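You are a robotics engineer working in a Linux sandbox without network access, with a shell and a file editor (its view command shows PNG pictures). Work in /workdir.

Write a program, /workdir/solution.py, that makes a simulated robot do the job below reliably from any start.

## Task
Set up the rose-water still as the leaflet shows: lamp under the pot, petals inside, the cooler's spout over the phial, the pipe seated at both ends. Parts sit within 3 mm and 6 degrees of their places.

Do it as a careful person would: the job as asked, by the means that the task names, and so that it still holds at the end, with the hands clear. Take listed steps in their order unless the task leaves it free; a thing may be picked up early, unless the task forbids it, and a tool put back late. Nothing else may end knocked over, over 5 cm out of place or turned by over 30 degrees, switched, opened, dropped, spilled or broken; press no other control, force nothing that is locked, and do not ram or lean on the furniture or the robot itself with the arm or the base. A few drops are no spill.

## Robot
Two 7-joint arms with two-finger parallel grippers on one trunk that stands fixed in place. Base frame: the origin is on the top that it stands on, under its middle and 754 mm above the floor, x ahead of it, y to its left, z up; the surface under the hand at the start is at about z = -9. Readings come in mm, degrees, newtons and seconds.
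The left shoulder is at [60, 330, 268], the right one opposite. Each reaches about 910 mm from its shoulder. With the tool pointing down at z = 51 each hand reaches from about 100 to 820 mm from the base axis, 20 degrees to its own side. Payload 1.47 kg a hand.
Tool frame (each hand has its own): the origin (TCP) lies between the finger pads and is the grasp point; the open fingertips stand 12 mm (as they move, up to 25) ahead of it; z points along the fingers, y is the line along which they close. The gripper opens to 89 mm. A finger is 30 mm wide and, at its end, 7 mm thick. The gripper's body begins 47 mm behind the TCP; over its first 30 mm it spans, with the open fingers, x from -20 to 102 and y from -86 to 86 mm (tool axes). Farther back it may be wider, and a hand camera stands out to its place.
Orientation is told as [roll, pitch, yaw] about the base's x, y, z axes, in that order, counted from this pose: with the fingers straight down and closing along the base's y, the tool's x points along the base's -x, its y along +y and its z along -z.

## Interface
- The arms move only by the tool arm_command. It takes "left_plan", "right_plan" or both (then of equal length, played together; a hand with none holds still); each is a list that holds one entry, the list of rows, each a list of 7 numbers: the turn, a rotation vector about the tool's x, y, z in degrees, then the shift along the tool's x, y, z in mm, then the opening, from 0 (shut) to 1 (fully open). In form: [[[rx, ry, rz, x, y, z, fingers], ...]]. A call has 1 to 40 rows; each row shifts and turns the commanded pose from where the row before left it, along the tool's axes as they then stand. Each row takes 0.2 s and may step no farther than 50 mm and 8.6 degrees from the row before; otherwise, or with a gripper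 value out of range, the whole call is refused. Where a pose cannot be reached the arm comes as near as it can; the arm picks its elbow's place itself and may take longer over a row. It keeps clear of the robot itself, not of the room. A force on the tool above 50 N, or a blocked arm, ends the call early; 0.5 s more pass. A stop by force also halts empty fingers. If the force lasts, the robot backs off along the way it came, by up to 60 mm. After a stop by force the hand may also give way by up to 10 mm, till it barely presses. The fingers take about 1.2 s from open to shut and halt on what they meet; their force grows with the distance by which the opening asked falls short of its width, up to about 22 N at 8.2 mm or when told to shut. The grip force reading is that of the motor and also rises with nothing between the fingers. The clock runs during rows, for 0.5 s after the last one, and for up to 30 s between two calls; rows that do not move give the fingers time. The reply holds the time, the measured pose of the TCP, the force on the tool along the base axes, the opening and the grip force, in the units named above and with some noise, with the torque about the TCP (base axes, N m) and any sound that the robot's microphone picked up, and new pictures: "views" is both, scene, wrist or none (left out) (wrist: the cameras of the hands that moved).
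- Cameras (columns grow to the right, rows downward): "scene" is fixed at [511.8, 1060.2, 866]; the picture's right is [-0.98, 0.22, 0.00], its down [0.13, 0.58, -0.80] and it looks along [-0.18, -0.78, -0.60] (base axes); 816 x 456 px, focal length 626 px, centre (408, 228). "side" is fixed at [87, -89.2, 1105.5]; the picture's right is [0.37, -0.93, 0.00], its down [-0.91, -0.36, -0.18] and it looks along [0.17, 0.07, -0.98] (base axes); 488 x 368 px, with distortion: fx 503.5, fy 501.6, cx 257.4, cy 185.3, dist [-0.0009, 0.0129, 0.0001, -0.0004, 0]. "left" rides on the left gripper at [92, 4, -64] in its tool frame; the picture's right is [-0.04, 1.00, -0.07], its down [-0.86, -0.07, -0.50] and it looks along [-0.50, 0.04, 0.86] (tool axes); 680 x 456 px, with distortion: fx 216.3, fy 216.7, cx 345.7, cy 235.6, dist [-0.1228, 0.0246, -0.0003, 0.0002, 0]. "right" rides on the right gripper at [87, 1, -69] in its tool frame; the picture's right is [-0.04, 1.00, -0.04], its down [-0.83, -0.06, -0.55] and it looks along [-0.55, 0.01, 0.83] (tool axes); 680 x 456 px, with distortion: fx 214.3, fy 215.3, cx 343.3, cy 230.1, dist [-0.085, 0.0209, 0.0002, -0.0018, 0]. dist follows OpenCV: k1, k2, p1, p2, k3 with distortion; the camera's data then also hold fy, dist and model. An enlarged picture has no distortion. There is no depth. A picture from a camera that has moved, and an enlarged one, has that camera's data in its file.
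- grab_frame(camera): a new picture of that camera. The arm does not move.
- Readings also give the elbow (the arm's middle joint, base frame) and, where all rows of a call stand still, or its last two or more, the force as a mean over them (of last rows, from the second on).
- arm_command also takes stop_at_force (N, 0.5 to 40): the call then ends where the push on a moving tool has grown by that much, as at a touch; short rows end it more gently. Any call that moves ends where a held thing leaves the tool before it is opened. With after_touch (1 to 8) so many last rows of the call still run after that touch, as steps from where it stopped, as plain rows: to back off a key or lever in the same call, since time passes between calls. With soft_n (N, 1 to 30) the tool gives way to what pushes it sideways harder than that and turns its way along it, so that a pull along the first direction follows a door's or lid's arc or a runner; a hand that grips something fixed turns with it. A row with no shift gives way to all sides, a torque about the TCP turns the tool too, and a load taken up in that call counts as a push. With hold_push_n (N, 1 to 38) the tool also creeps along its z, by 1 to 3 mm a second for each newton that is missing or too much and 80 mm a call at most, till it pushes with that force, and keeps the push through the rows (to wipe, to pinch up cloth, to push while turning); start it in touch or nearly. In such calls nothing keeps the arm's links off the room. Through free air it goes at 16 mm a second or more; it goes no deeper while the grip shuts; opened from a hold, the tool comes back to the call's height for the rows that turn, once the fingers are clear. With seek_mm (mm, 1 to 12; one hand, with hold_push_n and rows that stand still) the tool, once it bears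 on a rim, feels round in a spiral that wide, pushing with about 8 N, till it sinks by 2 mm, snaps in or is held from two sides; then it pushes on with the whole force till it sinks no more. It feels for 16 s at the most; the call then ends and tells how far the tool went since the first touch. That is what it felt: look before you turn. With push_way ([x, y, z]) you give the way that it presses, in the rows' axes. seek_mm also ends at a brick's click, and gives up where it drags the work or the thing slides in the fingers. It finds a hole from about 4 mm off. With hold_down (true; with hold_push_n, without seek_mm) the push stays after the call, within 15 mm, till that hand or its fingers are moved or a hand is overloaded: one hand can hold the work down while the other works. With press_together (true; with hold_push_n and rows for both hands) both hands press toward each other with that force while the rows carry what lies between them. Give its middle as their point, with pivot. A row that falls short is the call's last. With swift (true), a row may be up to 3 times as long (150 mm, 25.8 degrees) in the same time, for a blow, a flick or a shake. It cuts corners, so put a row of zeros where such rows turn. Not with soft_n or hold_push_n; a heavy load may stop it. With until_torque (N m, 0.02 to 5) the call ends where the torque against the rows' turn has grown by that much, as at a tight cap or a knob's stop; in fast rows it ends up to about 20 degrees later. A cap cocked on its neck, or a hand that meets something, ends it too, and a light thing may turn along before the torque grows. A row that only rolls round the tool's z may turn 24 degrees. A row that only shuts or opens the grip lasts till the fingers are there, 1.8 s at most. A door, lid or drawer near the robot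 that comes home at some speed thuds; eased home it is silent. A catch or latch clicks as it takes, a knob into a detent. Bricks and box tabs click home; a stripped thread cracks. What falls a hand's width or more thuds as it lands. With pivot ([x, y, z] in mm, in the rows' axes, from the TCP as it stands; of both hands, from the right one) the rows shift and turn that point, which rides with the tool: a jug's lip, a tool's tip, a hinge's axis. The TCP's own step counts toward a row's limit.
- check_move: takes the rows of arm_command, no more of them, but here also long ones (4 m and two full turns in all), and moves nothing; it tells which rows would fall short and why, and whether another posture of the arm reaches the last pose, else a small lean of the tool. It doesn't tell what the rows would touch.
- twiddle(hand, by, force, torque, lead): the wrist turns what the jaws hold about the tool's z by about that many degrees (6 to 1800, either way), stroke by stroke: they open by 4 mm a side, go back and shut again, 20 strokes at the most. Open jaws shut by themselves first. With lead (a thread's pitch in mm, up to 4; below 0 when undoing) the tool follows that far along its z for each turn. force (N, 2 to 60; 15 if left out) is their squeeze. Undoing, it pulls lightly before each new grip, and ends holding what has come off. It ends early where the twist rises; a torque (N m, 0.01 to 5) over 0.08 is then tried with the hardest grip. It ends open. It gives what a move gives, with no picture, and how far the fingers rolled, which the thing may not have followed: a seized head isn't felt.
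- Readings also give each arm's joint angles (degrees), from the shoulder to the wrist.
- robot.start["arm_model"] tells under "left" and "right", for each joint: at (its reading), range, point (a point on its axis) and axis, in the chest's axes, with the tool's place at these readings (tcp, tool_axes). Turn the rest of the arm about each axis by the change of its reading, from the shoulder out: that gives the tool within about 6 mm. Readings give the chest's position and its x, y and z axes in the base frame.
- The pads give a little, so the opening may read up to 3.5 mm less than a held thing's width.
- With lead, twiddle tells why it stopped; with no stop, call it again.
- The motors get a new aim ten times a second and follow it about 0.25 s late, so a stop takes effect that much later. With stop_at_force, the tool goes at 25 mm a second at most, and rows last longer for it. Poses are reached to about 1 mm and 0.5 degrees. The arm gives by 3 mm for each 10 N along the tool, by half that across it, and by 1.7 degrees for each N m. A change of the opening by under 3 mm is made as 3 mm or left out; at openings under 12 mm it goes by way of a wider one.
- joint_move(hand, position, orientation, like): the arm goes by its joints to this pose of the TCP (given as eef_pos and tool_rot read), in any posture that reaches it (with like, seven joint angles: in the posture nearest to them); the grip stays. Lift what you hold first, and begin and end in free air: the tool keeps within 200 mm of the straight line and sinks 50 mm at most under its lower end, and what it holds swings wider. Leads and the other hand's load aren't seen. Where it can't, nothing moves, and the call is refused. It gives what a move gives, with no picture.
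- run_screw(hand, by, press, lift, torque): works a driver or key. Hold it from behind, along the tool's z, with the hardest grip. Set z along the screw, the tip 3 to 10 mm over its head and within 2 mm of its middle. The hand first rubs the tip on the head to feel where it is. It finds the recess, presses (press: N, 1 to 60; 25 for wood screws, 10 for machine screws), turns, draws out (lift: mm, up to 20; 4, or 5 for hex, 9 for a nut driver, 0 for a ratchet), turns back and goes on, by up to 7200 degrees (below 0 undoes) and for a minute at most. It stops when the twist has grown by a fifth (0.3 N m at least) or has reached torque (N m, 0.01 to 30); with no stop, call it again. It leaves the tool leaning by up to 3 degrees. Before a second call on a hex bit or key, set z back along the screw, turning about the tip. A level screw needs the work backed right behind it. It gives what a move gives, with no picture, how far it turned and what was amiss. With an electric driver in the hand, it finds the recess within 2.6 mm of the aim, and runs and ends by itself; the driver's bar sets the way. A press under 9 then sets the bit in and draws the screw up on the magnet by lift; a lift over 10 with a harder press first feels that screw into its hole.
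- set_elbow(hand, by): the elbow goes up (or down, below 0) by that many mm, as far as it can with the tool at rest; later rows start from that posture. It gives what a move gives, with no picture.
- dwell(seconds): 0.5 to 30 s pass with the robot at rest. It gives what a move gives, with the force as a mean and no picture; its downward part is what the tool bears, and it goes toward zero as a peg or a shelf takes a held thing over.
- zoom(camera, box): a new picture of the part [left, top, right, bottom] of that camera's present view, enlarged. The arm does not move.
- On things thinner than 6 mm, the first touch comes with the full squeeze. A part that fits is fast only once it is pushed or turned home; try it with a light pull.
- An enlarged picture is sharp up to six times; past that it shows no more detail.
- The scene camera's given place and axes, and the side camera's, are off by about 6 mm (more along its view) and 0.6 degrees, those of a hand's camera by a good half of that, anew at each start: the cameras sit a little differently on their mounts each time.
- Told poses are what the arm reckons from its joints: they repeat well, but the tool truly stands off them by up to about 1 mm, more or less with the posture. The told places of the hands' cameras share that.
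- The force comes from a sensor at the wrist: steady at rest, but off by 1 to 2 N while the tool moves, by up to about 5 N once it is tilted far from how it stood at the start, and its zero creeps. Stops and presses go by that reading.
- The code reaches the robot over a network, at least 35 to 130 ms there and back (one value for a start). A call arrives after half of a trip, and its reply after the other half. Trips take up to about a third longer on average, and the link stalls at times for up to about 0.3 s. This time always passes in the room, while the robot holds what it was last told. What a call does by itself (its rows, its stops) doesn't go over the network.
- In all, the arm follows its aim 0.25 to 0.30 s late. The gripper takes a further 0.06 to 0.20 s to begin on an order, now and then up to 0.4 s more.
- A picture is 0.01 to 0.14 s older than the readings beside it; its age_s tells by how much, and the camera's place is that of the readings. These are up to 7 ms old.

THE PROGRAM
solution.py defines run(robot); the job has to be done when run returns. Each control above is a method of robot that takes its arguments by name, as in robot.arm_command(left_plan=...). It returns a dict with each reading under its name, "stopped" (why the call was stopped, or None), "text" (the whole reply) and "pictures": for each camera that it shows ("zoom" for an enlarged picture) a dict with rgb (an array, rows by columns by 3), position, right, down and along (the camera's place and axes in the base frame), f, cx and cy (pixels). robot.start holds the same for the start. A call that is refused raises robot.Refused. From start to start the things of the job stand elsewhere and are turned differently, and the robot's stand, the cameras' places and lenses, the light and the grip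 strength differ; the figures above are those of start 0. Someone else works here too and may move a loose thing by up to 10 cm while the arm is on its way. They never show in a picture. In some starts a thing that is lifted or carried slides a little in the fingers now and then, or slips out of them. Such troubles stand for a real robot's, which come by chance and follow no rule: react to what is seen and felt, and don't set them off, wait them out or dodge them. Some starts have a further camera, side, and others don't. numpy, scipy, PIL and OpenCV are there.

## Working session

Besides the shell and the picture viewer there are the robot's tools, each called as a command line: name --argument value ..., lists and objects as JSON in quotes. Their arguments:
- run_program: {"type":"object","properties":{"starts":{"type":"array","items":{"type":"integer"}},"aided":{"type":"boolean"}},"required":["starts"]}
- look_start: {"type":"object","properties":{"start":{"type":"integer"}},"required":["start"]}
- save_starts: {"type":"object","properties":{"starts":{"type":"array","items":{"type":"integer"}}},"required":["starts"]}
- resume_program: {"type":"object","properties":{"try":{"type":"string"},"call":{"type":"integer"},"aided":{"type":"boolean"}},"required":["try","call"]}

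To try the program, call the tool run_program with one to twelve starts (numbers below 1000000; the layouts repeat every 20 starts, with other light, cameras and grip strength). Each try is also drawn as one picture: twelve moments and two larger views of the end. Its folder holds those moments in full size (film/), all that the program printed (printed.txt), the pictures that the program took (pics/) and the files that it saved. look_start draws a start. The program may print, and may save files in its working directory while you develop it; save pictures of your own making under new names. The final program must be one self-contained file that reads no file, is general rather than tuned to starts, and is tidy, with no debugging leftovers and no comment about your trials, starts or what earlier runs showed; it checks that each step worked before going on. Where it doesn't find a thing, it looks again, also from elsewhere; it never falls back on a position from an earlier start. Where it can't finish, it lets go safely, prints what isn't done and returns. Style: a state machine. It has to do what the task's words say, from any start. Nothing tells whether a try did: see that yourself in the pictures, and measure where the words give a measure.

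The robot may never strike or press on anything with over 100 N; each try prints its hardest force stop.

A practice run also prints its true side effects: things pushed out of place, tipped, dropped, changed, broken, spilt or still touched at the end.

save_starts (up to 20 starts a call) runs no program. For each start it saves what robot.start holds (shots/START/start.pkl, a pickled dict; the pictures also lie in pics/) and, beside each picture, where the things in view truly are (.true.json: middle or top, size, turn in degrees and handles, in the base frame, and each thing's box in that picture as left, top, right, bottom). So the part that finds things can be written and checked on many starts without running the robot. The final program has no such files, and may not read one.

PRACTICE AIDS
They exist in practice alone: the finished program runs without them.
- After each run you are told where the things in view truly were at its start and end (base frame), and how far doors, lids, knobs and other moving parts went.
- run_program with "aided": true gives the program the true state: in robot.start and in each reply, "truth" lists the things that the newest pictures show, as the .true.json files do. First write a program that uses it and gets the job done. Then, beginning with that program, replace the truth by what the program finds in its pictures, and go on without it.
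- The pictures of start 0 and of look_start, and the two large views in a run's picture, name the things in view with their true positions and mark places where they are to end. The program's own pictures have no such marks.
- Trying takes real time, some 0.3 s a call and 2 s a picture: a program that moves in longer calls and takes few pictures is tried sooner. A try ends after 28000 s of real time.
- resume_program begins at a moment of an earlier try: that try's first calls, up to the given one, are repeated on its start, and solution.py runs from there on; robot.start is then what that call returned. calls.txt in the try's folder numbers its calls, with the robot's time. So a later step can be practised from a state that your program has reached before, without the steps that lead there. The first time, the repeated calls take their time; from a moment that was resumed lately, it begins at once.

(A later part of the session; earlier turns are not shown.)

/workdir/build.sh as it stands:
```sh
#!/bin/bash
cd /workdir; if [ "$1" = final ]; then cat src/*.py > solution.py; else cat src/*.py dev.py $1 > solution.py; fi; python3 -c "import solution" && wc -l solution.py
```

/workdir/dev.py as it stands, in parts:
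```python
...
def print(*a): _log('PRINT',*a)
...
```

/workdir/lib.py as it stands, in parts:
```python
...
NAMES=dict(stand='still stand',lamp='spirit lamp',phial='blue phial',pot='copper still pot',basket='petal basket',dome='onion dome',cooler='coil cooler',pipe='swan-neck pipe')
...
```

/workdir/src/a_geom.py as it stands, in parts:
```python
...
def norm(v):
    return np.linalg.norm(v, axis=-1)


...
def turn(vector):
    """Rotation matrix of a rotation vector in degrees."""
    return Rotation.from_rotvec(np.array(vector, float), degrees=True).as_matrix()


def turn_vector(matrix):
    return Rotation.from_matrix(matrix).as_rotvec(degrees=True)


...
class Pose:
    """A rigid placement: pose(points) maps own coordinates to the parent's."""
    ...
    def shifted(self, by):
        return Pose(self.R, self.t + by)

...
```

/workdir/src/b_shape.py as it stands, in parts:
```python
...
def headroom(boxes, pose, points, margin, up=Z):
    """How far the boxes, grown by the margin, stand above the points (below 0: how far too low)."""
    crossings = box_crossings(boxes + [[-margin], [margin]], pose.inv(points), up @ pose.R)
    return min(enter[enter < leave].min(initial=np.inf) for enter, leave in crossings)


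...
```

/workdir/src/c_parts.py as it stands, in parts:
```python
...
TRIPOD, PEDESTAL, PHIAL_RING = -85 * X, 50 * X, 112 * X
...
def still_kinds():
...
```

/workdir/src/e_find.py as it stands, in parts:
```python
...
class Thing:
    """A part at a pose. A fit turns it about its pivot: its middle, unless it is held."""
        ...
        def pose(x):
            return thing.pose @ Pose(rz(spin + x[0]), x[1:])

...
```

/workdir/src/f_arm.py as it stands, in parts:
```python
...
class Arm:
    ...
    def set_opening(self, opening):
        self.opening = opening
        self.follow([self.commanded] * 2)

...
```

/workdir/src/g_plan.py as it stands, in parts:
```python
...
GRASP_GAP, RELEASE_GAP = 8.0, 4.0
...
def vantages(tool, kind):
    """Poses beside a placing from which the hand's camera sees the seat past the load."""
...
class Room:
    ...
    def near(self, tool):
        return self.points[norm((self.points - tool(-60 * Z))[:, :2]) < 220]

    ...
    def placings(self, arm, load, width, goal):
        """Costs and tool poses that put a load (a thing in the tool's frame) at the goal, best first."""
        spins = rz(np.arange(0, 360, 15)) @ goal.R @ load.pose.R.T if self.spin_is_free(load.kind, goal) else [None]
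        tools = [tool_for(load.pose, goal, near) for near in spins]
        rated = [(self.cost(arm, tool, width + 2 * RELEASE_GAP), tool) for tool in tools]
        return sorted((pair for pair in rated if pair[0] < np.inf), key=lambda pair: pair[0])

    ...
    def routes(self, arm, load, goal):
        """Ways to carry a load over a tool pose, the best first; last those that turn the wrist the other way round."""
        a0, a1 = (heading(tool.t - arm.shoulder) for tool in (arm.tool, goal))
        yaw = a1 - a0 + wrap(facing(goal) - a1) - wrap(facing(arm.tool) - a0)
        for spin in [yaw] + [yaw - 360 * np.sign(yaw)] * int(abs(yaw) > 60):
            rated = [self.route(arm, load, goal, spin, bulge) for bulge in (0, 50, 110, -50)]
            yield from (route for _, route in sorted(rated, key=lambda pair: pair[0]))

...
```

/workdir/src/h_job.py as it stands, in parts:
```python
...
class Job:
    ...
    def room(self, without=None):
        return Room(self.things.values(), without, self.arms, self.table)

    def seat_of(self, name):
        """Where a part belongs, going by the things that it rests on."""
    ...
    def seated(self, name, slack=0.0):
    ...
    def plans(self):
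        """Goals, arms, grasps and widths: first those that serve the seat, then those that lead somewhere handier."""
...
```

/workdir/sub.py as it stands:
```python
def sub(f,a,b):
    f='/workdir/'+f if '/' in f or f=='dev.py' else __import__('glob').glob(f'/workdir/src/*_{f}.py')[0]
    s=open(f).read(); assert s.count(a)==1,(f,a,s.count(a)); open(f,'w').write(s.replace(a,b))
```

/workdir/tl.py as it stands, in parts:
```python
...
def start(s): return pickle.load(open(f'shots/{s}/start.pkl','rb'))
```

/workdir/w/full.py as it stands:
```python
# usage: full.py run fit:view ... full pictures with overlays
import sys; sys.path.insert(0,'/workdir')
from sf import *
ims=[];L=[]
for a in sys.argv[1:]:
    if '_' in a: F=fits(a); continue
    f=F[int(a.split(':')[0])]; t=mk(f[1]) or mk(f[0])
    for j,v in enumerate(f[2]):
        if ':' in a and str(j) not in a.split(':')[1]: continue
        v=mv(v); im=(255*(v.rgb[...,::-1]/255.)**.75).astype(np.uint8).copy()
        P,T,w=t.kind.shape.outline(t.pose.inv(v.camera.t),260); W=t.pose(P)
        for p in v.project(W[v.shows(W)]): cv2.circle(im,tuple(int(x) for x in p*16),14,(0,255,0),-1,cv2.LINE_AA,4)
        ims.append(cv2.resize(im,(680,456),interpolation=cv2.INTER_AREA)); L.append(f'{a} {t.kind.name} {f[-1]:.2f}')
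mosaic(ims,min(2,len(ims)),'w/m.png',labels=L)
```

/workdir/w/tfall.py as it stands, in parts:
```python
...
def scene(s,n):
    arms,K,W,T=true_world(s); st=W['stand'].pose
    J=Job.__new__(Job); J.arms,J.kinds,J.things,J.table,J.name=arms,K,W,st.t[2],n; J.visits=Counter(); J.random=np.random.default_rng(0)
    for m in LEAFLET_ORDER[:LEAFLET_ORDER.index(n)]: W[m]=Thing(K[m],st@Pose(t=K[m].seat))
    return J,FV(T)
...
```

```bash
cd /workdir && f=runs/025_start115/log.txt; n=$(grep -n -m1 "== CARRY pot" $f | cut -d: -f1); m=$(grep -n -m1 "== LOCATE cooler" $f | cut -d: -f1); sed -n "$n,${m}p" $f | grep -v -E "swing|CHOOSE" | cut -c1-165 | sed 's/stopped in row.*/STOP/' | awk '/== (LOCATE|APPROACH|GRASP)/{p=0} /== (CARRY|SEAT|CHECK)/{p=1} p||/TRUTH/'
```

```text
== CARRY pot t=257.1 real=547
  follow l 15 -> [168.5 170.  167.1] err [ 0.8  -0.8  -1.54] 0.5d w 55.7 F [ 0.1 -0.1 -3.1] 
  follow l 3 -> [198.2 112.4 167.7] err [ 0.71 -0.62 -1.03] 0.1d w 55.7 F [ 0.   0.  -3.3] 
  fit#50 stand 2 q 0.86 dx [ 0.49  1.15 -0.46 -0.03  0.02 -0.18] [ 0.   -0.04  0.   -0.02] at [275.92  94.09  -6.54] tilt 0.2 yaw -14.4
== SEAT pot t=266.6 real=565
  fit#51 pot 1 q 0.93 dx [ 0.53  0.17 -0.26  0.1   0.38 -0.  ]  at [ 1.43 -0.23 94.06] tilt 179.3 
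  fit#52 pot 1 q 0.92 dx [ 0.55  0.17 -0.27  0.11  0.38  0.  ]  at [ 1.46 -0.24 94.05] tilt 179.3 
  follow l 2 -> [198.9 114.7 166.8] err [ 0.83 -0.31 -0.5 ] 0.1d w 55.7 F [ 0.  -0.1 -3.3] 
  fit#53 pot 1 q 0.92 dx [ 0.04 -0.02  0.01  0.05  0.02 -0.  ]  at [ 1.5  -0.31 94.07] tilt 179.3 
  fit#54 pot 1 q 0.92 dx [ 0.05 -0.02  0.01  0.05  0.02 -0.  ]  at [ 1.51 -0.31 94.07] tilt 179.3 
  fit#55 stand 1 q 0.96 dx [-0.08  0.07  0.    0.    0.    0.  ]  at [275.84  94.16  -6.54] tilt 0.2 yaw -14.4
  follow l 1 -> [198.5 115.2 163.1] err [ 0.53  0.1  -0.21] 0.2d w 55.7 F [ 0.  -0.2 -3.1] 
  follow l 1 -> [197.7 114.4 158.6] err [-0.26 -0.69 -0.71] 0.2d w 55.7 F [ 0.3  0.  -2.9] 
  follow l 1 -> [197.9 115.2 146.2] err [-0.03  0.17  8.27] 0.2d w 55.7 F [ 0.  -0.1 -2.7] STOP
  follow l 2 -> [197.9 115.2 146.1] err [ 0.   0.  -0.1] 0.0d w 64.7 F [-0.2 -0.2 -0.3] 
  TRUTH copper still pot [388.0, 444.0, 53.0] -> [199.0, 114.0, 102.0] yaw -150.0 tilt 1 size [106.0, 104.0, 99.0]
  follow l 1 -> [198.1 114.8 165.9] err [ 0.14 -0.43 -0.2 ] 0.1d w 64.7 F [ 0.1 -0.1 -0.4] 
  follow l 1 -> [197.8 115.4 210.6] err [-0.44  0.53 -0.3 ] 0.1d w 64.7 F [-0.3  0.  -0.2] 
== CHECK pot t=277.6 real=582
  fit#56 pot 1 q 0.95 dx [-0.54  0.   -1.22 -0.69  0.89  0.  ]  at [196.74 114.29  50.81] tilt 1.1 
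  seated pot True [-0.56  0.17 -0.05] tilt 0.9 
== CARRY basket t=303.2 real=619
  follow l 6 -> [163.3 176.3 236. ] err [-0.16 -0.45 -0.11] 0.2d w 12.0 F [ 0.   0.  -0.7] 
  follow l 3 -> [195.5 119.8 236.1] err [-0.53 -0.71 -0.16] 0.2d w 12.0 F [ 0.  -0.2 -0.9] 
  fit#67 pot 2 q 0.96 dx [0.01 0.02 0.67 0.16 0.06 0.  ] [ 0.   -0.21  0.2   0.04] at [196.7  114.45  51.48] tilt 1.0 
== SEAT basket t=309.1 real=629
  fit#68 basket 1 q 0.90 dx [ 0.17 -0.06 -0.27 -0.06  0.1  -0.06]  at [18.88 -0.21 72.85] tilt 169.7 
  fit#69 basket 1 q 0.91 dx [ 0.18 -0.05 -0.28 -0.07  0.09 -0.11]  at [18.89 -0.2  72.83] tilt 169.8 
  follow l 2 -> [196.2 120.6 236. ] err [-0.62 -0.29  0.21] 0.3d w 12.0 F [-0.1  0.1 -0.9] 
  fit#70 basket 1 q 0.90 dx [-0.04  0.03  0.01 -0.    0.02  0.07]  at [18.86 -0.15 72.85] tilt 169.7 
  fit#71 basket 1 q 0.90 dx [-0.04  0.03  0.01 -0.    0.02  0.06]  at [18.86 -0.15 72.85] tilt 169.7 
  fit#72 pot 1 q 0.95 dx [-0.06  0.05 -0.05  0.    0.    0.  ]  at [196.64 114.5   51.44] tilt 1.0 
  follow l 1 -> [196.8 120.8 231.7] err [ 0.06 -0.08 -0.04] 0.1d w 12.0 F [ 0.   0.2 -0.6] 
  follow l 1 -> [196.5 121.3 227. ] err [-0.18  0.46 -0.74] 0.1d w 12.0 F [ 0.2  0.  -0.8] 
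  follow l 1 -> [196.6 119.2 181.7] err [ 0.77 -1.19  6.98] 0.1d w 12.0 F [-0.2  0.3  0.3] STOP
  follow l 2 -> [196.6 119.2 181.6] err [ 0.   0.  -0.1] 0.1d w 20.7 F [-0.3 -0.2 -0.2] 
  TRUTH petal basket [244.0, 268.0, 35.0] -> [199.0, 113.0, 139.0] yaw 43.0 tilt 1 size [48.0, 48.0, 63.0]
  follow l 1 -> [196.4 119.5 202. ] err [-0.59  0.08  0.4 ] 0.1d w 20.7 F [ 0.2  0.1 -0.3] 
  follow l 1 -> [197.  120.6 246.5] err [-0.2   0.63 -0.49] 0.0d w 20.7 F [ 0.   0.  -0.3] 
== CHECK basket t=324.7 real=651
  fit#73 basket 1 q 0.84 dx [-0.46 -0.14  0.27  0.11  0.01 -0.  ]  at [197.54 113.68 106.83] tilt 1.1 
  seated basket True [1.37 0.07 0.13] tilt 0.2 
== CARRY dome t=349.1 real=685
  follow l 10 -> [157.2 171.3 242.1] err [0.06 0.1  0.15] 0.4d w 16.8 F [-0.2 -0.1 -1. ] 
  follow l 3 -> [196.9 119.5 261. ] err [ 0.3  -0.05 -0.53] 0.4d w 16.8 F [-0.1 -0.1 -0.8] 
  fit#81 pot 2 q 0.92 dx [-0.24 -0.19 -0.42  0.1   0.16 -0.  ] [ 0.   -0.1   0.11  0.03] at [196.26 114.4   51.02] tilt 1.1 
== SEAT dome t=356.5 real=700
  fit#82 dome 1 q 0.91 dx [-0.    0.03  0.02  0.01  0.09  0.04]  at [18.05 -0.23 78.23] tilt 170.2 
  fit#83 dome 1 q 0.91 dx [-0.01  0.03  0.03  0.02  0.1   0.06]  at [18.06 -0.23 78.24] tilt 170.2 
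  follow l 2 -> [197.7 119.4 240.8] err [0.54 0.11 0.25] 0.3d w 16.8 F [ 0.1 -0.1 -1. ] 
  fit#84 dome 1 q 0.90 dx [ 0.06 -0.01 -0.1  -0.03 -0.01  0.02]  at [18.1  -0.19 78.14] tilt 170.2 
  fit#85 dome 1 q 0.90 dx [ 0.07 -0.01 -0.11 -0.04 -0.02 -0.01]  at [18.1  -0.19 78.13] tilt 170.2 
  fit#86 pot 1 q 0.94 dx [-0.24  0.12  0.07  0.    0.    0.  ]  at [196.02 114.52  51.09] tilt 1.1 
  follow l 1 -> [196.9 120.1 236.9] err [0.11 0.67 0.36] 0.2d w 16.8 F [ 0.1 -0.2 -0.8] 
  follow l 1 -> [196.6 119.2 232.8] err [-0.11 -0.21  0.26] 0.2d w 16.8 F [-0.1 -0.1 -1. ] 
  follow l 1 -> [196.3 119.  218.5] err [-0.01 -0.27  7.14] 0.1d w 16.8 F [0.5 0.6 0.1] STOP
  follow l 2 -> [196.3 119.  218.5] err [0. 0. 0.] 0.0d w 26.0 F [-0.1 -0.2 -0.5] 
  TRUTH onion dome [297.0, 332.0, 36.0] -> [199.0, 114.0, 173.0] yaw 86.0 tilt 1 size [56.0, 56.0, 65.0]
  follow l 1 -> [196.2 119.7 238.9] err [-0.48  0.41  0.41] 0.0d w 26.0 F [ 0.   0.  -0.2] 
  follow l 1 -> [197.  120.6 283.7] err [-0.06  0.24 -0.19] 0.1d w 26.0 F [-0.2 -0.2 -0.3] 
== CHECK dome t=369.0 real=722
  fit#87 dome 1 q 0.88 dx [-0.62 -0.32 -0.57 -0.11 -0.23  0.01]  at [196.87 114.41 137.84] tilt 1.1 
  seated dome True [ 0.62 -0.86 -0.45] tilt 0.2 
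```

```bash
cd /workdir && f=runs/025_start115/log.txt; n=$(grep -n -m1 "== APPROACH cooler" $f | cut -d: -f1); sed -n "$n,$((n+68))p" $f | grep -v -E "CHOOSE" | cut -c1-165 | sed 's/stopped in row.*/STOP/'
```

```text
== APPROACH cooler t=377.3 real=735
  swing l [184. 710. 398.]  [-70. -14.  -2. 103.  -0.  91.   0.]
  swing r [ 299. -203.  288.]  [ 29. -42.  -1. 142.  -1.  79. -56.]
  follow r 2 -> [ 297.7 -203.9  170.3] err [-0.95 -0.54 -0.5 ] 0.2d w 46.5 F [0.3 0.1 0. ] 
== GRASP cooler t=389.5 real=746
  follow r 2 -> [ 297.7 -203.9  170.4] err [-0.61 -0.35 -0.22] 0.1d w 70.3 F [0.2 0.3 0. ] 
  fit#92 cooler 1 q 0.88 dx [ 1.37 -1.82 -0.77 -0.12 -0.1   0.02]  at [ 299.68 -205.46    1.49] tilt 0.3 yaw 84.3
  fit#93 pipe 1 q 0.82 dx [ 2.09 -0.95  3.09  1.16 -0.09  0.72]  at [ 410.92 -263.02    0.61] tilt 3.3 yaw -84.8
  fit#94 cooler 1 q 0.95 dx [ 1.3  -1.65 -0.24 -0.16 -0.1   0.09]  at [ 299.64 -205.32    2.03] tilt 0.3 yaw 84.4
  follow r 2 -> [ 299.6 -205.7   84.5] err [-0.11 -0.79 -0.32] 0.4d w 70.3 F [0.3 0.1 0. ] 
  fit#95 cooler 1 q 0.91 dx [-0.01  0.16 -0.14 -0.04 -0.01  0.12]  at [ 299.67 -205.2     1.9 ] tilt 0.3 yaw 84.5
  follow r 2 -> [ 299.6 -205.6   84.5] err [-0.13 -0.87 -0.19] 0.3d w 70.3 F [0.3 0.  0. ] 
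  follow r 2 -> [ 299.7 -205.6   84.7] err [ 0.01 -0.56  0.08] 0.2d w 54.3 F [ 0.2 -0.1  0.6] 
  follow r 1 -> [ 299.3 -205.1  109.4] err [-0.4  0.5 -0.3] 0.0d w 54.3 F [ 0.2  0.1 -2. ] 
  fit#96 cooler 1 q 0.95 dx [ 0.11 -0.06  0.35  0.05  0.14  0.15]  at [ 1.39 -0.33 83.14] tilt 179.6 yaw 0.6
  fit#97 cooler 1 q 0.94 dx [ 0.11 -0.07  0.36  0.05  0.15  0.15]  at [ 1.4  -0.34 83.15] tilt 179.6 yaw 0.7
== CARRY cooler t=401.2 real=761
  follow r 14 -> [258.1  98.5 267.2] err [0.2  0.07 0.42] 0.2d w 54.3 F [ 0.4  0.2 -1.9] 
  follow r 5 -> [320.8  82.6 178.9] err [-0.22 -0.34 -0.48] 0.3d w 54.3 F [ 0.2  0.2 -2. ] 
  fit#98 stand 2 q 0.89 dx [ 0.05 -2.1   0.3  -0.04  0.02  0.15] [ 0.    0.05  0.14 -0.02] at [275.88  92.03  -6.23] tilt 0.2 yaw -14.3
== SEAT cooler t=411.2 real=777
  fit#99 cooler 1 q 0.91 dx [ 0.31  0.09 -0.09 -0.03  0.28  0.06]  at [ 2.05 -0.2  83.05] tilt 179.4 yaw 0.7
  fit#100 cooler 1 q 0.91 dx [ 0.32  0.09 -0.09 -0.04  0.3   0.06]  at [ 2.08 -0.2  83.04] tilt 179.4 yaw 0.7
  follow r 2 -> [321.   81.1 179.4] err [ 0.04 -0.14  0.06] 0.2d w 54.3 F [ 0.2  0.1 -2. ] 
  fit#101 cooler 1 q 0.90 dx [ 0.   -0.01 -0.04  0.    0.   -0.11]  at [ 2.05 -0.23 83.01] tilt 179.4 yaw 0.6
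  fit#102 cooler 1 q 0.90 dx [ 0.   -0.01 -0.04  0.    0.   -0.11]  at [ 2.05 -0.23 83.01] tilt 179.4 yaw 0.6
  fit#103 stand 1 q 0.96 dx [0.09 0.33 0.05 0.   0.   0.  ]  at [275.97  92.36  -6.19] tilt 0.2 yaw -14.3
  follow r 1 -> [321.   81.5 175. ] err [-0.04 -0.04 -0.35] 0.4d w 54.3 F [ 0.1  0.1 -2. ] 
  follow r 1 -> [321.1  81.6 171.5] err [0.06 0.07 0.15] 0.3d w 54.3 F [ 0.4  0.1 -2.1] 
  follow r 1 -> [320.8  81.8 161. ] err [-0.21  0.33  6.85] 0.1d w 54.3 F [ 0.5  0.6 -1.9] STOP
  follow r 2 -> [320.8  81.8 160.9] err [ 0.   0.  -0.1] 0.0d w 63.6 F [0.2 0.1 0. ] 
  TRUTH coil cooler [302.0, -186.0, 59.0] -> [340.0, 78.0, 135.0] yaw -14.0 tilt 0 size [90.0, 55.0, 112.0]
  follow r 1 -> [320.7  81.7 180.6] err [-0.13 -0.24 -0.3 ] 0.1d w 63.6 F [ 0.5  0.2 -0.2] 
  follow r 1 -> [320.6  81.4 224.9] err [-0.17 -0.61 -0.7 ] 0.1d w 63.6 F [ 0.4  0.2 -0.2] 
== CHECK cooler t=422.4 real=795
  fit#104 cooler 1 q 0.92 dx [ 0.06 -0.74  0.26 -0.13  0.13 -0.23]  at [321.8   80.37  78.17] tilt 0.4 yaw -14.5
  seated cooler True [-0.04 -0.42  0.04] tilt 0.2 [-0.21  0.05 -0.24]
== LOCATE cooler t=422.4 real=796
  follow r 2 -> [320.5  81.4 287.5] err [-0.1   0.   -0.12] 0.1d w 63.6 F [ 0.5  0.3 -0.1] 
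  swing r [285. -65. 288.]  [ 50. -59.   0. 169.  -2.  27.   2.]
  swing r [320. 133. 288.]  [61. 25.  0. 72.  0. 98.  1.]
  fit#105 cooler 2 q 0.91 dx [ 0.43 -2.05  0.25 -0.   -0.24  0.09] [ 0.   -1.02 -1.18  1.09] at [322.47  78.3   78.35] tilt 0.4 yaw -14.4
  fit#106 cooler 2 q 0.89 dx [-0.   -0.1  -0.01 -0.01 -0.01 -0.24] [ 0.   -1.02 -1.2   1.07] at [322.47  78.26  78.33] tilt 0.4 yaw -14.4
  seated cooler True [ 0.9  -2.35  0.2 ] tilt 0.2 [-0.15 -0.2  -0.1 ]
  fit#107 stand 2 q 0.78 dx [ 1.12 -1.31  0.74 -0.02  0.01 -0.08] [ 0.   -0.4  -0.    0.41] at [277.08  91.04  -5.45] tilt 0.2 yaw -14.4
  seated cooler True [-0.52 -1.33 -0.53] tilt 0.2 [-0.13 -0.2  -0.02]
== LOCATE pipe t=431.3 real=807
  swing r [ 453. -240.  288.]  [  7.  -9.   6. 115.   1.  80.  -0.]
  swing r [ 259. -191.  288.]  [ 36. -69.   0. 160.  -1.  70.   2.]
  fit#108 pipe 2 q 0.90 dx [ 1.75 -1.28  5.18  1.61 -3.15  0.2 ] [ 0.    0.52  0.06 -0.41] at [ 412.32 -263.08    2.67] tilt 0.3 yaw -85.4
  fit#109 pipe 1 q 0.79 dx [-0.67 -0.19 -0.1   0.22  3.05  1.15]  at [ 409.93 -263.16    2.62] tilt 3.2 yaw -84.2
== APPROACH pipe t=440.1 real=817
  swing r [ 413. -264.  288.]  [  4. -23.  -2. 130.  15.  74.  82.]
  follow r 2 -> [ 413.  -263.2  130.2] err [ 0.19  0.47 -0.21] 0.4d w 63.6 F [ 0.2  0.3 -0.1] 
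== GRASP pipe t=446.2 real=823
  follow r 2 -> [ 412.9 -263.3  130.2] err [ 0.03  0.21 -0.14] 0.2d w 23.5 F [0.2 0.2 0. ] 
  fit#110 pipe 1 q 0.85 dx [ 0.58 -0.24 -0.46  1.18 -1.63  0.01]  at [ 413.82 -262.64    2.23] tilt 1.8 yaw -85.3
  fit#111 pipe 1 q 0.93 dx [-0.08  0.38 -0.19 -0.04  0.24 -0.08]  at [ 412.11 -262.73    2.49] tilt 0.5 yaw -85.4
  follow r 2 -> [ 412.7 -263.5   74.1] err [-0.01 -0.22  0.04] 0.1d w 23.5 F [0.2 0.2 0. ] 
  fit#112 pipe 1 q 0.89 dx [ 0.06  0.28 -0.63 -0.17  0.54  0.15]  at [ 411.86 -262.54    1.86] tilt 1.0 yaw -85.3
  follow r 2 -> [ 412.9 -263.2   73. ] err [-0.24 -0.31 -0.42] 0.4d w 23.5 F [ 0.2  0.3 -0.1] 
  follow r 2 -> [ 412.9 -263.2   73. ] err [-0.15 -0.2  -0.28] 0.3d w 8.4 F [0.1 0.3 0. ] 
  follow r 1 -> [ 412.8 -263.8   98. ] err [-0.1 -0.6  0. ] 0.0d w 8.4 F [ 0.2  0.2 -0.6] 
== CARRY pipe t=456.7 real=836
  follow r 20 -> [275.6 144.8 286.9] err [1.29 0.2  1.04] 0.1d w 8.4 F [ 0.1  0.1 -0.8] 
  TRUTH copper still pot [199.0, 114.0, 102.0] -> [199.0, 115.0, 102.0] yaw -152.0 tilt 6 size [106.0, 104.0, 99.0]
  TRUTH petal basket [199.0, 113.0, 139.0] -> [197.0, 111.0, 139.0] yaw 41.0 tilt 6 size [48.0, 48.0, 63.0]
  TRUTH onion dome [199.0, 114.0, 173.0] -> [183.0, 87.0, 181.0] yaw 95.0 tilt 49 size [56.0, 56.0, 65.0]
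```

```bash
cd /workdir && f=runs/025_start115/log.txt; n=$(grep -n -m1 "== CARRY pipe" $f | cut -d: -f1); sed -n "$((n+5)),$((n+75))p" $f | grep -v -E "CHOOSE|swing" | cut -c1-165 | sed 's/stopped in row.*/STOP/'
```

```text
  follow r 4 -> [247.4  48.1 250.3] err [ 0.3  -0.27  1.27] 0.4d w 8.4 F [0.5 0.  0.8] 
  TRUTH onion dome [183.0, 87.0, 181.0] -> [195.0, 109.0, 172.0] yaw 81.0 tilt 6 size [56.0, 56.0, 65.0]
  follow r 3 -> [260.7  96.7 286.6] err [-0.    0.21  0.45] 0.2d w 8.4 F [-0.1  0.1 -0.9] 
  fit#113 dome 3 q 0.42 dx [-1.31 -1.9  -0.17  0.04 -0.28 -0.  ] [ 0.    0.    0.   -0.    0.    0.01  0.  ] at [195.72 112.53 137.66] tilt 0.8 
PRINT pipe: the dome is not where it was
== RECOVER pipe t=469.1 real=857
  follow r 1 -> [260.7  96.4 288. ] err [ 0.   -0.3   0.38] 0.1d w 8.4 F [ 0.1  0.1 -1. ] 
== SET_ASIDE pipe t=470.3 real=858
  follow r 20 -> [ 412.5 -264.4  112.6] err [ 0.12 -0.4  -0.08] 0.3d w 8.4 F [ 0.3  0.3 -0.6] 
== PUT_DOWN pipe t=476.9 real=866
  follow r 1 -> [ 412.5 -264.    84.4] err [0.   0.4  0.37] 0.2d w 8.4 F [ 1.1  0.6 -0.2] 
  follow r 1 -> [ 412.5 -263.8   71.2] err [ 0.    0.6  15.17] 0.0d w 8.4 F [ 0.2  0.4 -0.5] STOP
  follow r 2 -> [ 412.6 -263.8   71.3] err [0.1 0.  0.1] 0.0d w 17.1 F [ 0.3  0.5 -0.1] 
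  TRUTH swan-neck pipe [414.0, -261.0, 37.0] -> [459.0, -257.0, 7.0] yaw -117.0 tilt 90 size [138.0, 10.0, 68.0]
  follow r 1 -> [ 412.6 -264.3   90.7] err [ 0.07 -0.49 -0.6 ] 0.0d w 17.1 F [ 0.2  0.2 -0.2] 
  follow r 1 -> [ 412.1 -264.4  136. ] err [-0.35 -0.09  0.3 ] 0.0d w 17.1 F [ 0.4  0.2 -0.1] 
== INSPECT pipe t=486.1 real=876
  follow r 2 -> [ 411.9 -264.5  287.1] err [-0.2  -0.1  -0.52] 0.1d w 17.1 F [ 0.3  0.4 -0.2] 
  fit#114 stand 2 q 0.70 dx [ 0.31  0.17 -0.32 -0.02 -0.05 -0.05] [0.   0.13 0.19 0.41] at [277.43  91.19  -5.77] tilt 0.2 yaw -14.4
  fit#115 phial 2 q 0.86 dx [ 1.34 -1.3   1.02  0.32 -0.23 -0.  ] [0.   0.21 0.16 0.04] at [379.55  65.04  12.92] tilt 0.2 
  fit#116 pot 2 q 0.71 dx [ 1.79 -3.42  0.48  3.68 -3.74 -0.05] [ 0.   -0.34 -1.1  -0.45] at [201.01 114.25  51.72] tilt 4.2 
  fit#117 dome 2 q 0.25 dx [-1.41 -2.83  1.09  1.11  0.78 -0.04] [ 0.    0.4   0.04 -0.05] at [195.02 112.2  138.94] tilt 1.8 
  fit#118 cooler 2 q 0.87 dx [ 0.78  1.5  -0.16  0.36 -0.03  2.52] [ 0.   0.  -0.8  0.7] at [323.31  79.41  78.17] tilt 0.1 yaw -11.9
  seated cooler True [-0.11 -0.57 -0.42] tilt 0.3 [ 0.24 -0.1   2.55]
  seated pot False [-0.69 -0.45  0.01] tilt 4.5 
  seated phial True [-0.64 -0.09  0.68] tilt 0.3 
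== LOCATE pot t=495.4 real=887
  fit#119 pot 2 q 0.75 dx [-0.16 -0.26 -0.64  0.93 -0.6   0.21] [ 0.   -0.99 -1.88  0.49] at [201.36 114.8   51.14] tilt 5.3 
  search#120 pot 1 0.16 (array([210.46, 139.14,  58.29]), 5.5, 0) 0.5s
  search#121 pot 1 0.30 (array([203.76, 133.85,  62.31]), 13.6, -52) 0.7s
  search#122 pot 3 0.31 (array([195.17, 128.01,  61.74]), 115.9, -124) 2.9s
  search#123 pot 1 0.21 (array([227.43, 139.03,  97.72]), 2.1, 0) 0.1s
  search#124 pot 1 0.62 (array([199.7 , 112.5 , 100.82]), 9.2, -128) 0.7s
  search#125 pot 3 0.30 (array([199.92, 112.55,  94.89]), 112.6, -52) 2.1s
  seated pot True [-0.78 -0.74 -0.65] tilt 5.6 
  fit#126 stand 2 q 0.77 dx [-0.52 -0.39 -0.43 -0.   -0.01  0.12] [ 0.   -0.33 -0.21  0.1 ] at [276.92  90.8   -6.19] tilt 0.2 yaw -14.3
  seated pot False [-0.36 -0.06 -0.2 ] tilt 5.6 
  fit#127 dome 1 q 0.44 dx [ 0.21 -4.97  2.24 -0.8   0.86 -0.05]  at [196.6  108.99 140.08] tilt 2.2 
== APPROACH pot t=503.1 real=909
  follow l 2 -> [191.7 102.1 210.2] err [-0.03  0.53  0.15] 0.2d w 26.0 F [0.4 0.2 0. ] 
== GRASP pot t=529.8 real=939
  follow l 2 -> [191.7 102.2 210.2] err [-0.02  0.44  0.1 ] 0.1d w 71.1 F [0.3 0.3 0. ] 
  fit#128 pot 1 q 0.49 dx [ 0.13 -0.07  1.95 -0.63  0.59  0.02]  at [200.99 114.19  53.04] tilt 4.5 
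  follow l 2 -> [194.4 101.8 147.9] err [ 0.64  0.39 -0.17] 0.3d w 71.1 F [ 0.2  0.1 -0.1] 
  fit#129 pot 1 q 0.79 dx [1.03 5.93 0.96 0.52 0.13 0.05]  at [201.9  120.56  54.02] tilt 4.8 
PRINT pot: it has moved
== RECOVER pot t=535.7 real=947
  follow l 2 -> [194.4 101.9 147.9] err [ 0.42  0.35 -0.11] 0.2d w 79.2 F [0.1 0.3 0.1] 
  follow l 2 -> [194.6 102.  288.5] err [0.2  0.1  0.88] 0.1d w 79.2 F [ 0.   0.  -0.3] 
== INSPECT pot t=539.0 real=950
  fit#130 stand 2 q 0.68 dx [-1.03  2.04 -0.02 -0.03 -0.03 -0.02] [ 0.    0.29 -0.39  0.17] at [275.9   92.82  -6.21] tilt 0.3 yaw -14.3
  fit#131 phial 2 q 0.87 dx [-1.13  1.13 -0.19 -0.64 -0.08  0.  ] [ 0.    1.02 -0.59  0.08] at [378.46  65.83  12.74] tilt 0.6 
  fit#132 cooler 2 q 0.79 dx [-1.59  1.6  -0.08 -0.45  0.21 -0.4 ] [ 0.   -0.24 -1.03  0.44] at [321.51  80.69  78.15] tilt 0.5 yaw -12.3
  seated cooler True [-0.08 -0.65 -0.03] tilt 0.2 [-0.22  0.06  2.04]
  seated phial True [-0.1  -0.69  0.85] tilt 0.4 
== LOCATE pot t=544.7 real=957
  fit#133 pot 2 q 0.76 dx [-1.88 -1.95 -3.02  0.88 -1.02  0.09] [ 0.    0.62  1.87 -0.18] at [200.88 119.37  51.08] tilt 6.1 
  search#134 pot 1 0.26 (array([208.01, 141.21,  61.26]), 3.4, 0) 0.2s
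  search#135 pot 1 0.33 (array([209.59, 140.72,  62.89]), 19.4, -154) 0.6s
```

```bash
cd /workdir && python3 w/full.py 025_start115 113
```

```text
Traceback (most recent call last):
  File "/workdir/w/full.py", line 3, in <module>
    from sf import *
  File "/workdir/sf.py", line 2, in <module>
    from lib import *
  File "/workdir/lib.py", line 6, in <module>
    SH={n:globals()[n+'_shape']() for n in NAMES}
          ~~~~~~~~~~~~~~~~~~~~~^^
TypeError: pipe_shape() missing 1 required positional argument: 'tip_weight'
```

View /workdir/w/m.png

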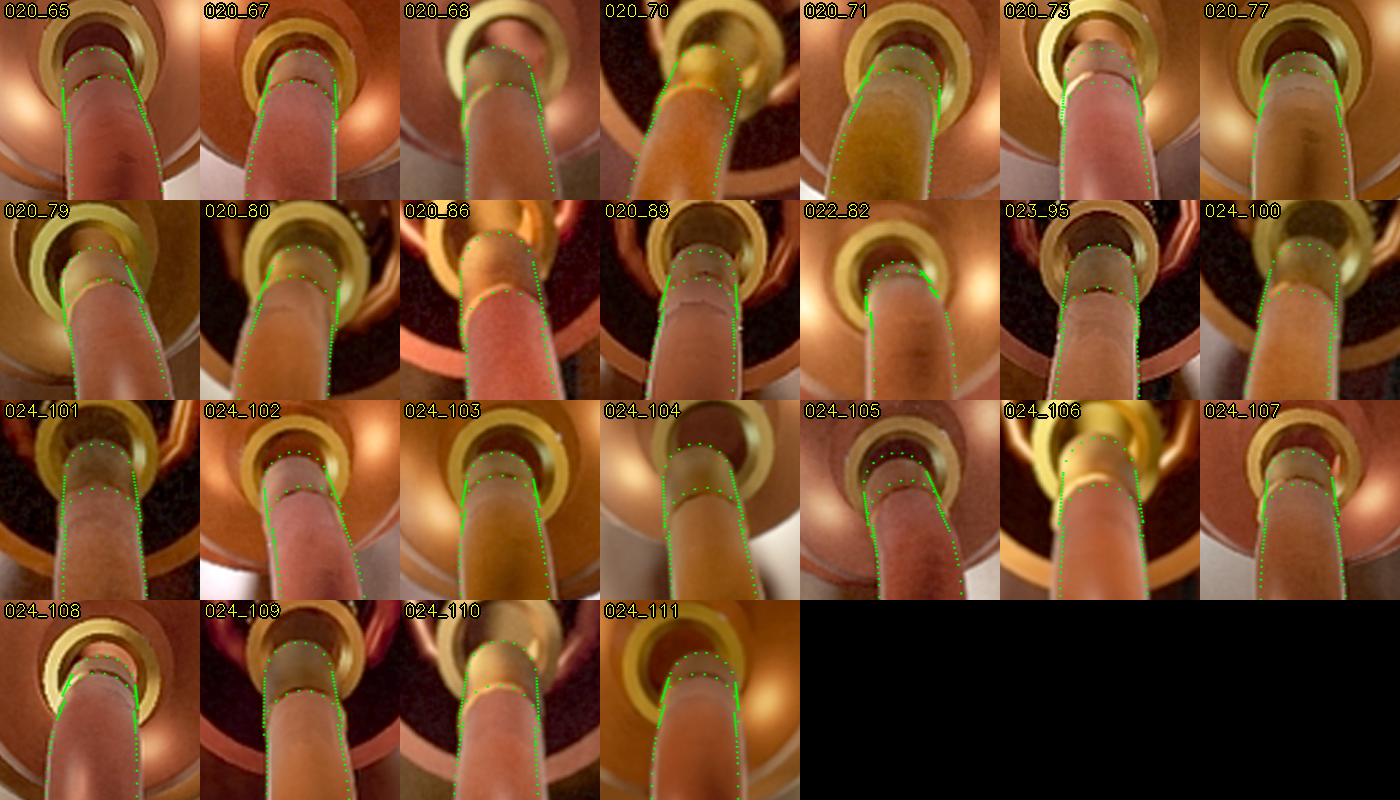

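```bash
cd /workdir && python3 - <<'E'
from sub import sub
sub('./lib.py',"SH={n:globals()[n+'_shape']() for n in NAMES}","SH={k.name:k.shape for k in still_kinds()}")
E
cat > w/troute.py <<'E'
import sys; sys.path.insert(0,'.'); sys.path.insert(0,'w')
from tfall import *
# true clearance along densely interpolated routes
worst=[]
for s in map(int,sys.argv[2:]):
  for n in sys.argv[1].split(','):
    J,V=scene(s,n)
    if n not in J.things: continue
    J.resting_places=[]
    for goal,a,g,w in J.plans(): break
    else: continue
    th=J.things.pop(n); load=Thing(th.kind,g.inv); a.tool=(th.pose@g).shifted(25*Z); a.width=w; room=J.room()
    tool=room.placings(a,load,w,goal)[0][1]; tree=cKDTree(room.things); o=[]
    for t in vantages(tool,th.kind)+[tool]:
        r=next(room.routes(a,load,t)); P=[a.tool]+r; c=1e9; stp=0
        for p,q in zip(P,P[1:]):
            stp=max(stp,norm((q(load.points)-p(load.points))[:,:2]).max())
            for u in np.linspace(0,1,6):
                m=Pose(p.R@turn(u*turn_vector(p.R.T@q.R)),p.t+u*(q.t-p.t)); c=min(c,tree.query(m(load.points))[0].min())
        o.append(f'{len(r)}:{stp:.0f}:{c:.0f}'); worst.append(c); a.tool=r[-1]
    print(s,n,*o,end=' | ',flush=True)
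print('\nworst',np.sort(worst)[:6].round(1))
E
export OMP_NUM_THREADS=1; python3 w/troute.py pipe $(seq 0 19)
python3 - <<'E'
from sub import sub
sub('plan','''        shares = np.linspace(0, 1, int(np.clip(max(norm(goal.t - start.t) / 22, abs(spin) / 10, norm(rest) / 8), 3, 32)))
        radii = r0 + shares * (r1 - r0) + bulge * np.sqrt(np.abs(np.sin(np.pi * shares)))
''','''        count = max(norm(goal.t - start.t) / 13, abs(bulge) / 6.5, abs(spin) / 8, norm(rest) / 6)
        phases = np.linspace(0, np.pi, min(int(count) + 2, 38))
        shares = (1 - np.cos(phases)) / 2
        radii = r0 + shares * (r1 - r0) + bulge * np.sin(phases)
''')
E
./build.sh;  python3 w/troute.py pipe $(seq 0 19)
```

```text
0 pipe 19:30:16 4:126:13 3:67:22 | 1 pipe 17:73:26 4:127:20 3:70:20 | 2 pipe 14:30:27 4:129:11 3:69:21 | 3 pipe 16:32:21 4:135:2 3:75:20 | 4 pipe 24:36:20 4:135:2 3:74:21 | 5 pipe 14:50:21 4:135:2 3:74:21 | 6 pipe 17:45:27 4:66:21 3:64:21 | 7 pipe 18:43:26 4:67:22 3:64:22 | 8 pipe 17:42:20 4:60:26 3:25:26 | 9 pipe 17:38:21 4:124:14 3:65:22 | 10 pipe 19:36:13 4:132:9 3:73:21 | 11 pipe 17:43:26 4:70:21 3:66:21 | 12 pipe 16:34:25 4:123:21 3:68:21 | 13 pipe 19:26:25 4:57:28 3:25:25 | 14 pipe 18:40:25 4:65:22 3:63:22 | 15 pipe 20:42:27 4:135:2 3:75:21 | 16 pipe 19:40:26 4:131:11 3:71:20 | 17 pipe 24:24:12 4:133:7 3:74:20 | 18 pipe 21:31:17 4:131:15 3:72:21 | 19 pipe 16:58:28 4:125:20 3:69:20 | 
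worst [1.6 1.9 1.9 2.1 7.3 9.4]
1848 solution.py
0 pipe 35:23:16 9:25:21 9:20:25 | 1 pipe 31:24:21 9:25:20 18:21:20 | 2 pipe 25:25:18 9:25:21 9:20:21 | 3 pipe 29:26:16 9:27:20 9:22:26 | 4 pipe 33:26:19 18:22:21 18:21:21 | 5 pipe 26:25:20 9:27:21 9:21:21 | 6 pipe 32:27:17 9:23:20 18:20:20 | 7 pipe 33:21:20 9:23:21 5:18:21 | 8 pipe 31:20:20 9:20:20 9:19:20 | 9 pipe 31:22:14 9:25:21 9:20:25 | 10 pipe 26:30:13 18:22:21 9:21:21 | 11 pipe 31:22:20 9:19:20 9:20:20 | 12 pipe 30:22:21 9:24:21 9:20:25 | 13 pipe 34:22:19 9:20:20 9:19:20 | 14 pipe 32:26:17 9:23:21 18:20:21 | 15 pipe 37:21:21 18:22:21 9:22:25 | 16 pipe 34:21:20 18:22:20 9:21:26 | 17 pipe 32:28:12 18:22:20 18:21:20 | 18 pipe 31:32:14 9:26:18 9:21:21 | 19 pipe 29:26:22 9:24:19 9:20:26 | 
worst [12.  13.3 13.5 13.9 15.5 15.8]
```

```bash
cd /workdir && python3 - <<'E'
from sub import sub
sub('plan','0.1 * abs(bulge)','0.3 * abs(bulge)')
sub('plan','''        need = [-min(headroom(boxes, tool, self.near(tool), 14), headroom(load_box, tool @ load.pose, self.near(tool), 12),
''','''        need = [-min(headroom(boxes, tool, self.near(tool), CARRY_GAP),
                     headroom(load_box, tool @ load.pose, self.near(tool), CARRY_GAP),
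''')
sub('plan','''GRASP_GAP, RELEASE_GAP = 8.0, 4.0''','''GRASP_GAP, RELEASE_GAP, CARRY_GAP = 8.0, 4.0, 16.0''')
sub('job','''        self.resting_places = []                          # where it could be set down
''','''        self.riders = []                                  # the parts that it carries along
        self.resting_places = []                          # where it could be set down
''')
sub('job','''    def let_go(self):
        self.arm.set_opening(self.arm.width + 2 * RELEASE_GAP + 1)
        self.things[self.name], self.load = Thing(self.kind, self.arm.tool @ self.load.pose), None
''','''    def note_taken(self):
        """The part in turn is in the hand, with whatever rests on it."""
        self.riders = [name for name in self.things
                       if self.kinds[name].rests_on == (self.name,) and self.seated(name, slack=15)]
        thing, *_ = [self.things.pop(name) for name in [self.name] + self.riders]
        self.load = Thing(self.kind, self.arm.tool.inv @ thing.pose)
        if self.name == "pipe":
            self.things.setdefault("holder", Thing(self.kinds["holder"], thing.pose))

    def note_left(self, pose):
        """The load has left the hand for this pose."""
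        self.things[self.name], self.load = Thing(self.kind, pose), None
        for name in self.riders:
            self.things[name] = Thing(self.kinds[name], self.seat_of(name))

    def let_go(self):
        self.arm.set_opening(self.arm.width + 2 * RELEASE_GAP + 1)
        self.note_left(self.arm.tool @ self.load.pose)
''')
sub('job','''        if self.name == "pipe":
            self.things.setdefault("holder", Thing(self.kinds["holder"], self.things["pipe"].pose))
        self.load = Thing(self.kind, arm.tool.inv @ self.things.pop(self.name).pose)
''','''        self.note_taken()
''')
sub('job','''            self.things[self.name] = Thing(self.kind, seat if norm((below.t - seat.t)[:2]) < 30 else below)
            self.load = None
''','''            self.note_left(seat if norm((below.t - seat.t)[:2]) < 30 else below)
''')
sub('parts','''seat=TRIPOD + 60.5 * Z, entry=12, covered_by="dome",''','''seat=TRIPOD + 60.5 * Z, entry=12, covered_by="pipe",''')
E
./build.sh; export OMP_NUM_THREADS=1; (timeout 570 python3 w/troute.py lamp,phial,pot 0 3 5 7 9 12 15 18 > w/o1.txt & timeout 570 python3 w/troute.py basket,dome,cooler,pipe 0 3 5 7 9 12 15 18 > w/o2.txt; wait); cat w/o1.txt w/o2.txt
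```

```text
1862 solution.py
0 lamp 33:26:16 9:12:16 | 0 phial 31:24:16 10:11:16 | 0 pot 36:24:16 11:18:16 | 3 lamp 34:25:16 10:11:16 | 3 phial 35:21:19 9:12:20 | 3 pot 38:25:22 8:14:16 | 5 lamp 34:25:16 10:11:16 | 5 phial 27:24:16 10:11:16 | 5 pot 33:24:20 8:14:20 | 7 lamp 26:23:16 9:12:16 | 7 phial 21:23:29 7:16:19 | 7 pot 23:24:16 7:16:16 | 9 lamp 31:21:16 9:12:16 | 9 phial 31:23:16 10:11:16 | 9 pot 38:23:16 35:11:17 | 12 lamp 17:20:16 9:12:16 | 12 phial 17:23:31 7:16:19 | 12 pot 25:25:16 7:16:16 | 15 lamp 16:25:16 9:12:16 | 15 phial 38:28:16 7:16:19 | 15 pot 29:27:16 7:16:16 | 18 lamp 25:28:17 10:21:16 | 18 phial 38:38:16 9:20:19 | 18 pot 36:25:16 8:14:18 | 
worst [16. 16. 16. 16. 16. 16.]
0 basket 25:19:25 8:14:16 | 0 dome 28:17:21 7:16:16 | 0 cooler 23:24:17 8:14:16 | 0 pipe 35:23:20 9:19:21 5:18:25 | 3 basket 20:21:6 8:14:16 | 3 dome 23:21:24 8:14:16 | 3 cooler 30:24:22 12:9:16 | 3 pipe 29:26:20 9:27:20 7:13:30 | 5 basket 25:21:25 8:14:16 | 5 dome 24:19:22 9:23:16 | 5 cooler 24:20:24 10:11:16 | 5 pipe 26:25:26 9:19:25 9:21:25 | 7 basket 15:19:25 8:14:16 | 7 dome 20:19:22 7:16:16 | 7 cooler 21:23:19 7:16:16 | 7 pipe 33:21:25 9:19:25 5:18:25 | 9 basket 27:21:16 19:10:16 | 9 dome 35:20:16 17:12:16 | 9 cooler 16:22:18 7:16:16 | 9 pipe 31:22:17 9:20:21 5:18:25 | 12 basket 17:18:19 8:14:16 | 12 dome 18:16:22 7:16:16 | 12 cooler 19:23:16 7:16:16 | 12 pipe 30:19:21 9:19:21 5:18:25 | 15 basket 13:19:25 8:14:16 | 15 dome 20:20:21 7:16:16 | 15 cooler 24:24:23 12:15:16 | 15 pipe 37:22:21 9:19:21 9:22:25 | 18 basket 21:20:25 8:14:16 | 18 dome 27:21:21 7:16:16 | 18 cooler 26:31:16 7:16:16 | 18 pipe 31:32:20 9:19:21 9:21:25 | 
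worst [ 5.5 16.  16.  16.  16.  16. ]
```

```bash
cd /workdir && grep -B8 -A12 "does not seem" runs/025_start116/log.txt | grep -v -E "swing|CHOOSE" | cut -c1-165 | sed 's/stopped in row.*/STOP/'; echo; grep -B8 -A22 "does not seem" runs/025_start78/log.txt | grep -v -E "swing|CHOOSE" | cut -c1-165| sed 's/stopped in row.*/STOP/'
```

```text
  follow r 1 -> [284.5  34.6 251.4] err [0.14 1.04 5.77] 0.2d w 8.9 F [-0.2  0.1  0.5] STOP
  follow r 2 -> [284.5  34.6 251.4] err [0. 0. 0.] 0.0d w 18.4 F [ 0.   0.2 -0.3] 
  TRUTH swan-neck pipe [457.0, -272.0, 38.0] -> [281.0, 34.0, 216.0] yaw 4.0 tilt 0 size [140.0, 10.0, 69.0]
  follow r 1 -> [285.1  33.4 270.9] err [ 0.59 -0.99 -0.5 ] 0.1d w 18.4 F [0. 0. 0.] 
  follow r 1 -> [285.5  32.3 315.8] err [ 0.37 -0.63 -0.1 ] 0.0d w 18.4 F [ 0.   0.3 -0.1] 
== CHECK pipe t=482.6 real=875
  fit#131 pipe 1 q 0.87 dx [ 0.81 -0.7  -1.37  1.01  0.11 -0.35]  at [279.92  34.32 179.12] tilt 1.0 yaw 3.7
  seated pipe False [ 0.98  0.28 -2.6 ] tilt 1.0 [ 1.    0.02 -0.57]
PRINT pipe: it does not seem to sit in its place
== RECOVER pipe t=482.6 real=876
  follow r 2 -> [285.4  32.4 315.8] err [ 0.14 -0.31 -0.06] 0.1d w 26.5 F [ 0.   0.5 -0.1] 
  follow r 2 -> [285.8  32.7 330.5] err [0.4  0.3  0.17] 0.1d w 26.5 F [ 0.   0.4 -0.1] 
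== INSPECT pipe t=485.6 real=878
  follow l 2 -> [239.1 313.8 330.3] err [ 0.   -0.4  -0.03] 0.0d w 26.5 F [0.3 0.  0. ] 
  fit#132 stand 2 q 0.69 dx [-0.34 -0.08 -0.22  0.03  0.02 -0.06] [ 0.    0.06 -0.43  0.12] at [295.64  33.1   -5.16] tilt 0.1 yaw 4.1
  fit#133 phial 2 q 0.84 dx [-0.8  -0.98  1.42  0.32 -0.27 -0.  ] [ 0.    0.24 -0.36  0.01] at [403.04  41.41  13.99] tilt 0.3 
  fit#134 pot 2 q 0.76 dx [ 0.05 -2.19  0.2  -0.04 -0.23  0.02] [ 0.   -0.15 -1.69  0.15] at [214.43  25.94  52.79] tilt 0.9 
  fit#135 dome 2 q 0.59 dx [ 1.56 -0.04  0.16 -0.58  0.98 -0.01] [ 0.   -0.31 -0.95 -0.  ] at [214.72  27.59 141.59] tilt 1.5 

  follow r 1 -> [172.6  19.1 157.4] err [0.11 0.46 7.3 ] 0.1d w 53.2 F [ 0.   0.5 -2.1] STOP
  follow r 2 -> [172.5  18.5 157.3] err [-0.1 -0.6 -0.1] 0.0d w 62.7 F [-0.1  0.2 -0.1] 
  TRUTH coil cooler [309.0, -266.0, 55.0] -> [167.0, 35.0, 132.0] yaw 114.0 tilt 0 size [91.0, 56.0, 113.0]
  follow r 1 -> [172.5  18.2 176.6] err [-0.02 -0.27 -0.7 ] 0.0d w 62.7 F [ 0.1  0.3 -0.5] 
  follow r 1 -> [172.5  17.5 222. ] err [-0.05 -0.64  0.4 ] 0.0d w 62.7 F [-0.1  0.3 -0.4] 
== CHECK cooler t=464.3 real=830
  fit#109 cooler 1 q 0.84 dx [ 0.34 -0.77 -0.45 -0.08  0.22 -3.38]  at [172.06  17.79  73.72] tilt 0.3 yaw 114.2
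  seated cooler False [-0.63  0.82 -0.23] tilt 0.1 [ 0.11 -0.03 -3.42]
PRINT cooler: it does not seem to sit in its place
== RECOVER cooler t=464.3 real=831
  follow r 2 -> [172.5  17.6 221.7] err [-0.03 -0.31 -0.04] 0.0d w 70.8 F [ 0.   0.3 -0.3] 
  follow r 2 -> [173.7  17.6 285. ] err [1.2  0.   0.26] 0.0d w 70.8 F [ 0.   0.2 -0.2] 
== INSPECT cooler t=467.6 real=833
  fit#110 stand 2 q 0.78 dx [ 0.36 -0.2   0.34  0.    0.03 -0.  ] [ 0.   -0.04 -0.17 -0.07] at [194.95 -23.93 -10.91] tilt 0.2 yaw 117.7
  fit#111 phial 2 q 0.78 dx [ 1.72 -2.24  1.28  0.65  0.34  0.01] [ 0.    0.2   0.01 -0.12] at [145.47  71.03   8.05] tilt 0.6 
  fit#112 pot 2 q 0.76 dx [-0.42 -2.67  0.25 -0.57  0.77  0.01] [ 0.    0.66 -0.33  0.36] at [232.59 -97.02  47.06] tilt 1.3 
  fit#113 dome 2 q 0.62 dx [-0.46 -2.37  1.49 -0.01 -0.51 -0.01] [ 0.   -0.23 -0.62  0.35] at [234.33 -96.32 135.84] tilt 0.4 
  seated dome True [ 0.96 -0.71  0.73] tilt 1.4 
  seated pot True [-0.66 -0.23  0.08] tilt 1.2 
  seated phial True [-0.43 -0.01  0.72] tilt 0.6 
== LOCATE cooler t=473.5 real=840
  fit#114 cooler 2 q 0.86 dx [ 1.32  0.15  0.11 -0.   -0.09 -0.61] [ 0.    0.98  0.82 -0.52] at [173.32  17.95  73.82] tilt 0.2 yaw 113.6
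  fit#115 cooler 2 q 0.86 dx [ 0.17 -0.   -0.   -0.   -0.01 -0.67] [ 0.    0.97  0.81 -0.53] at [173.33  17.95  73.82] tilt 0.2 yaw 113.7
  seated cooler True [-0.67 -0.01 -0.48] tilt 0.0 [-0.01  0.02 -3.97]
  fit#116 stand 2 q 0.80 dx [ 0.67 -0.33  0.63  0.    0.01 -0.05] [ 0.   0.6  0.  -0.2] at [195.61 -24.26 -10.27] tilt 0.2 yaw 117.6
  seated cooler False [-0.06  0.48 -1.12] tilt 0.0 [-0.01  0.03 -3.93]
```

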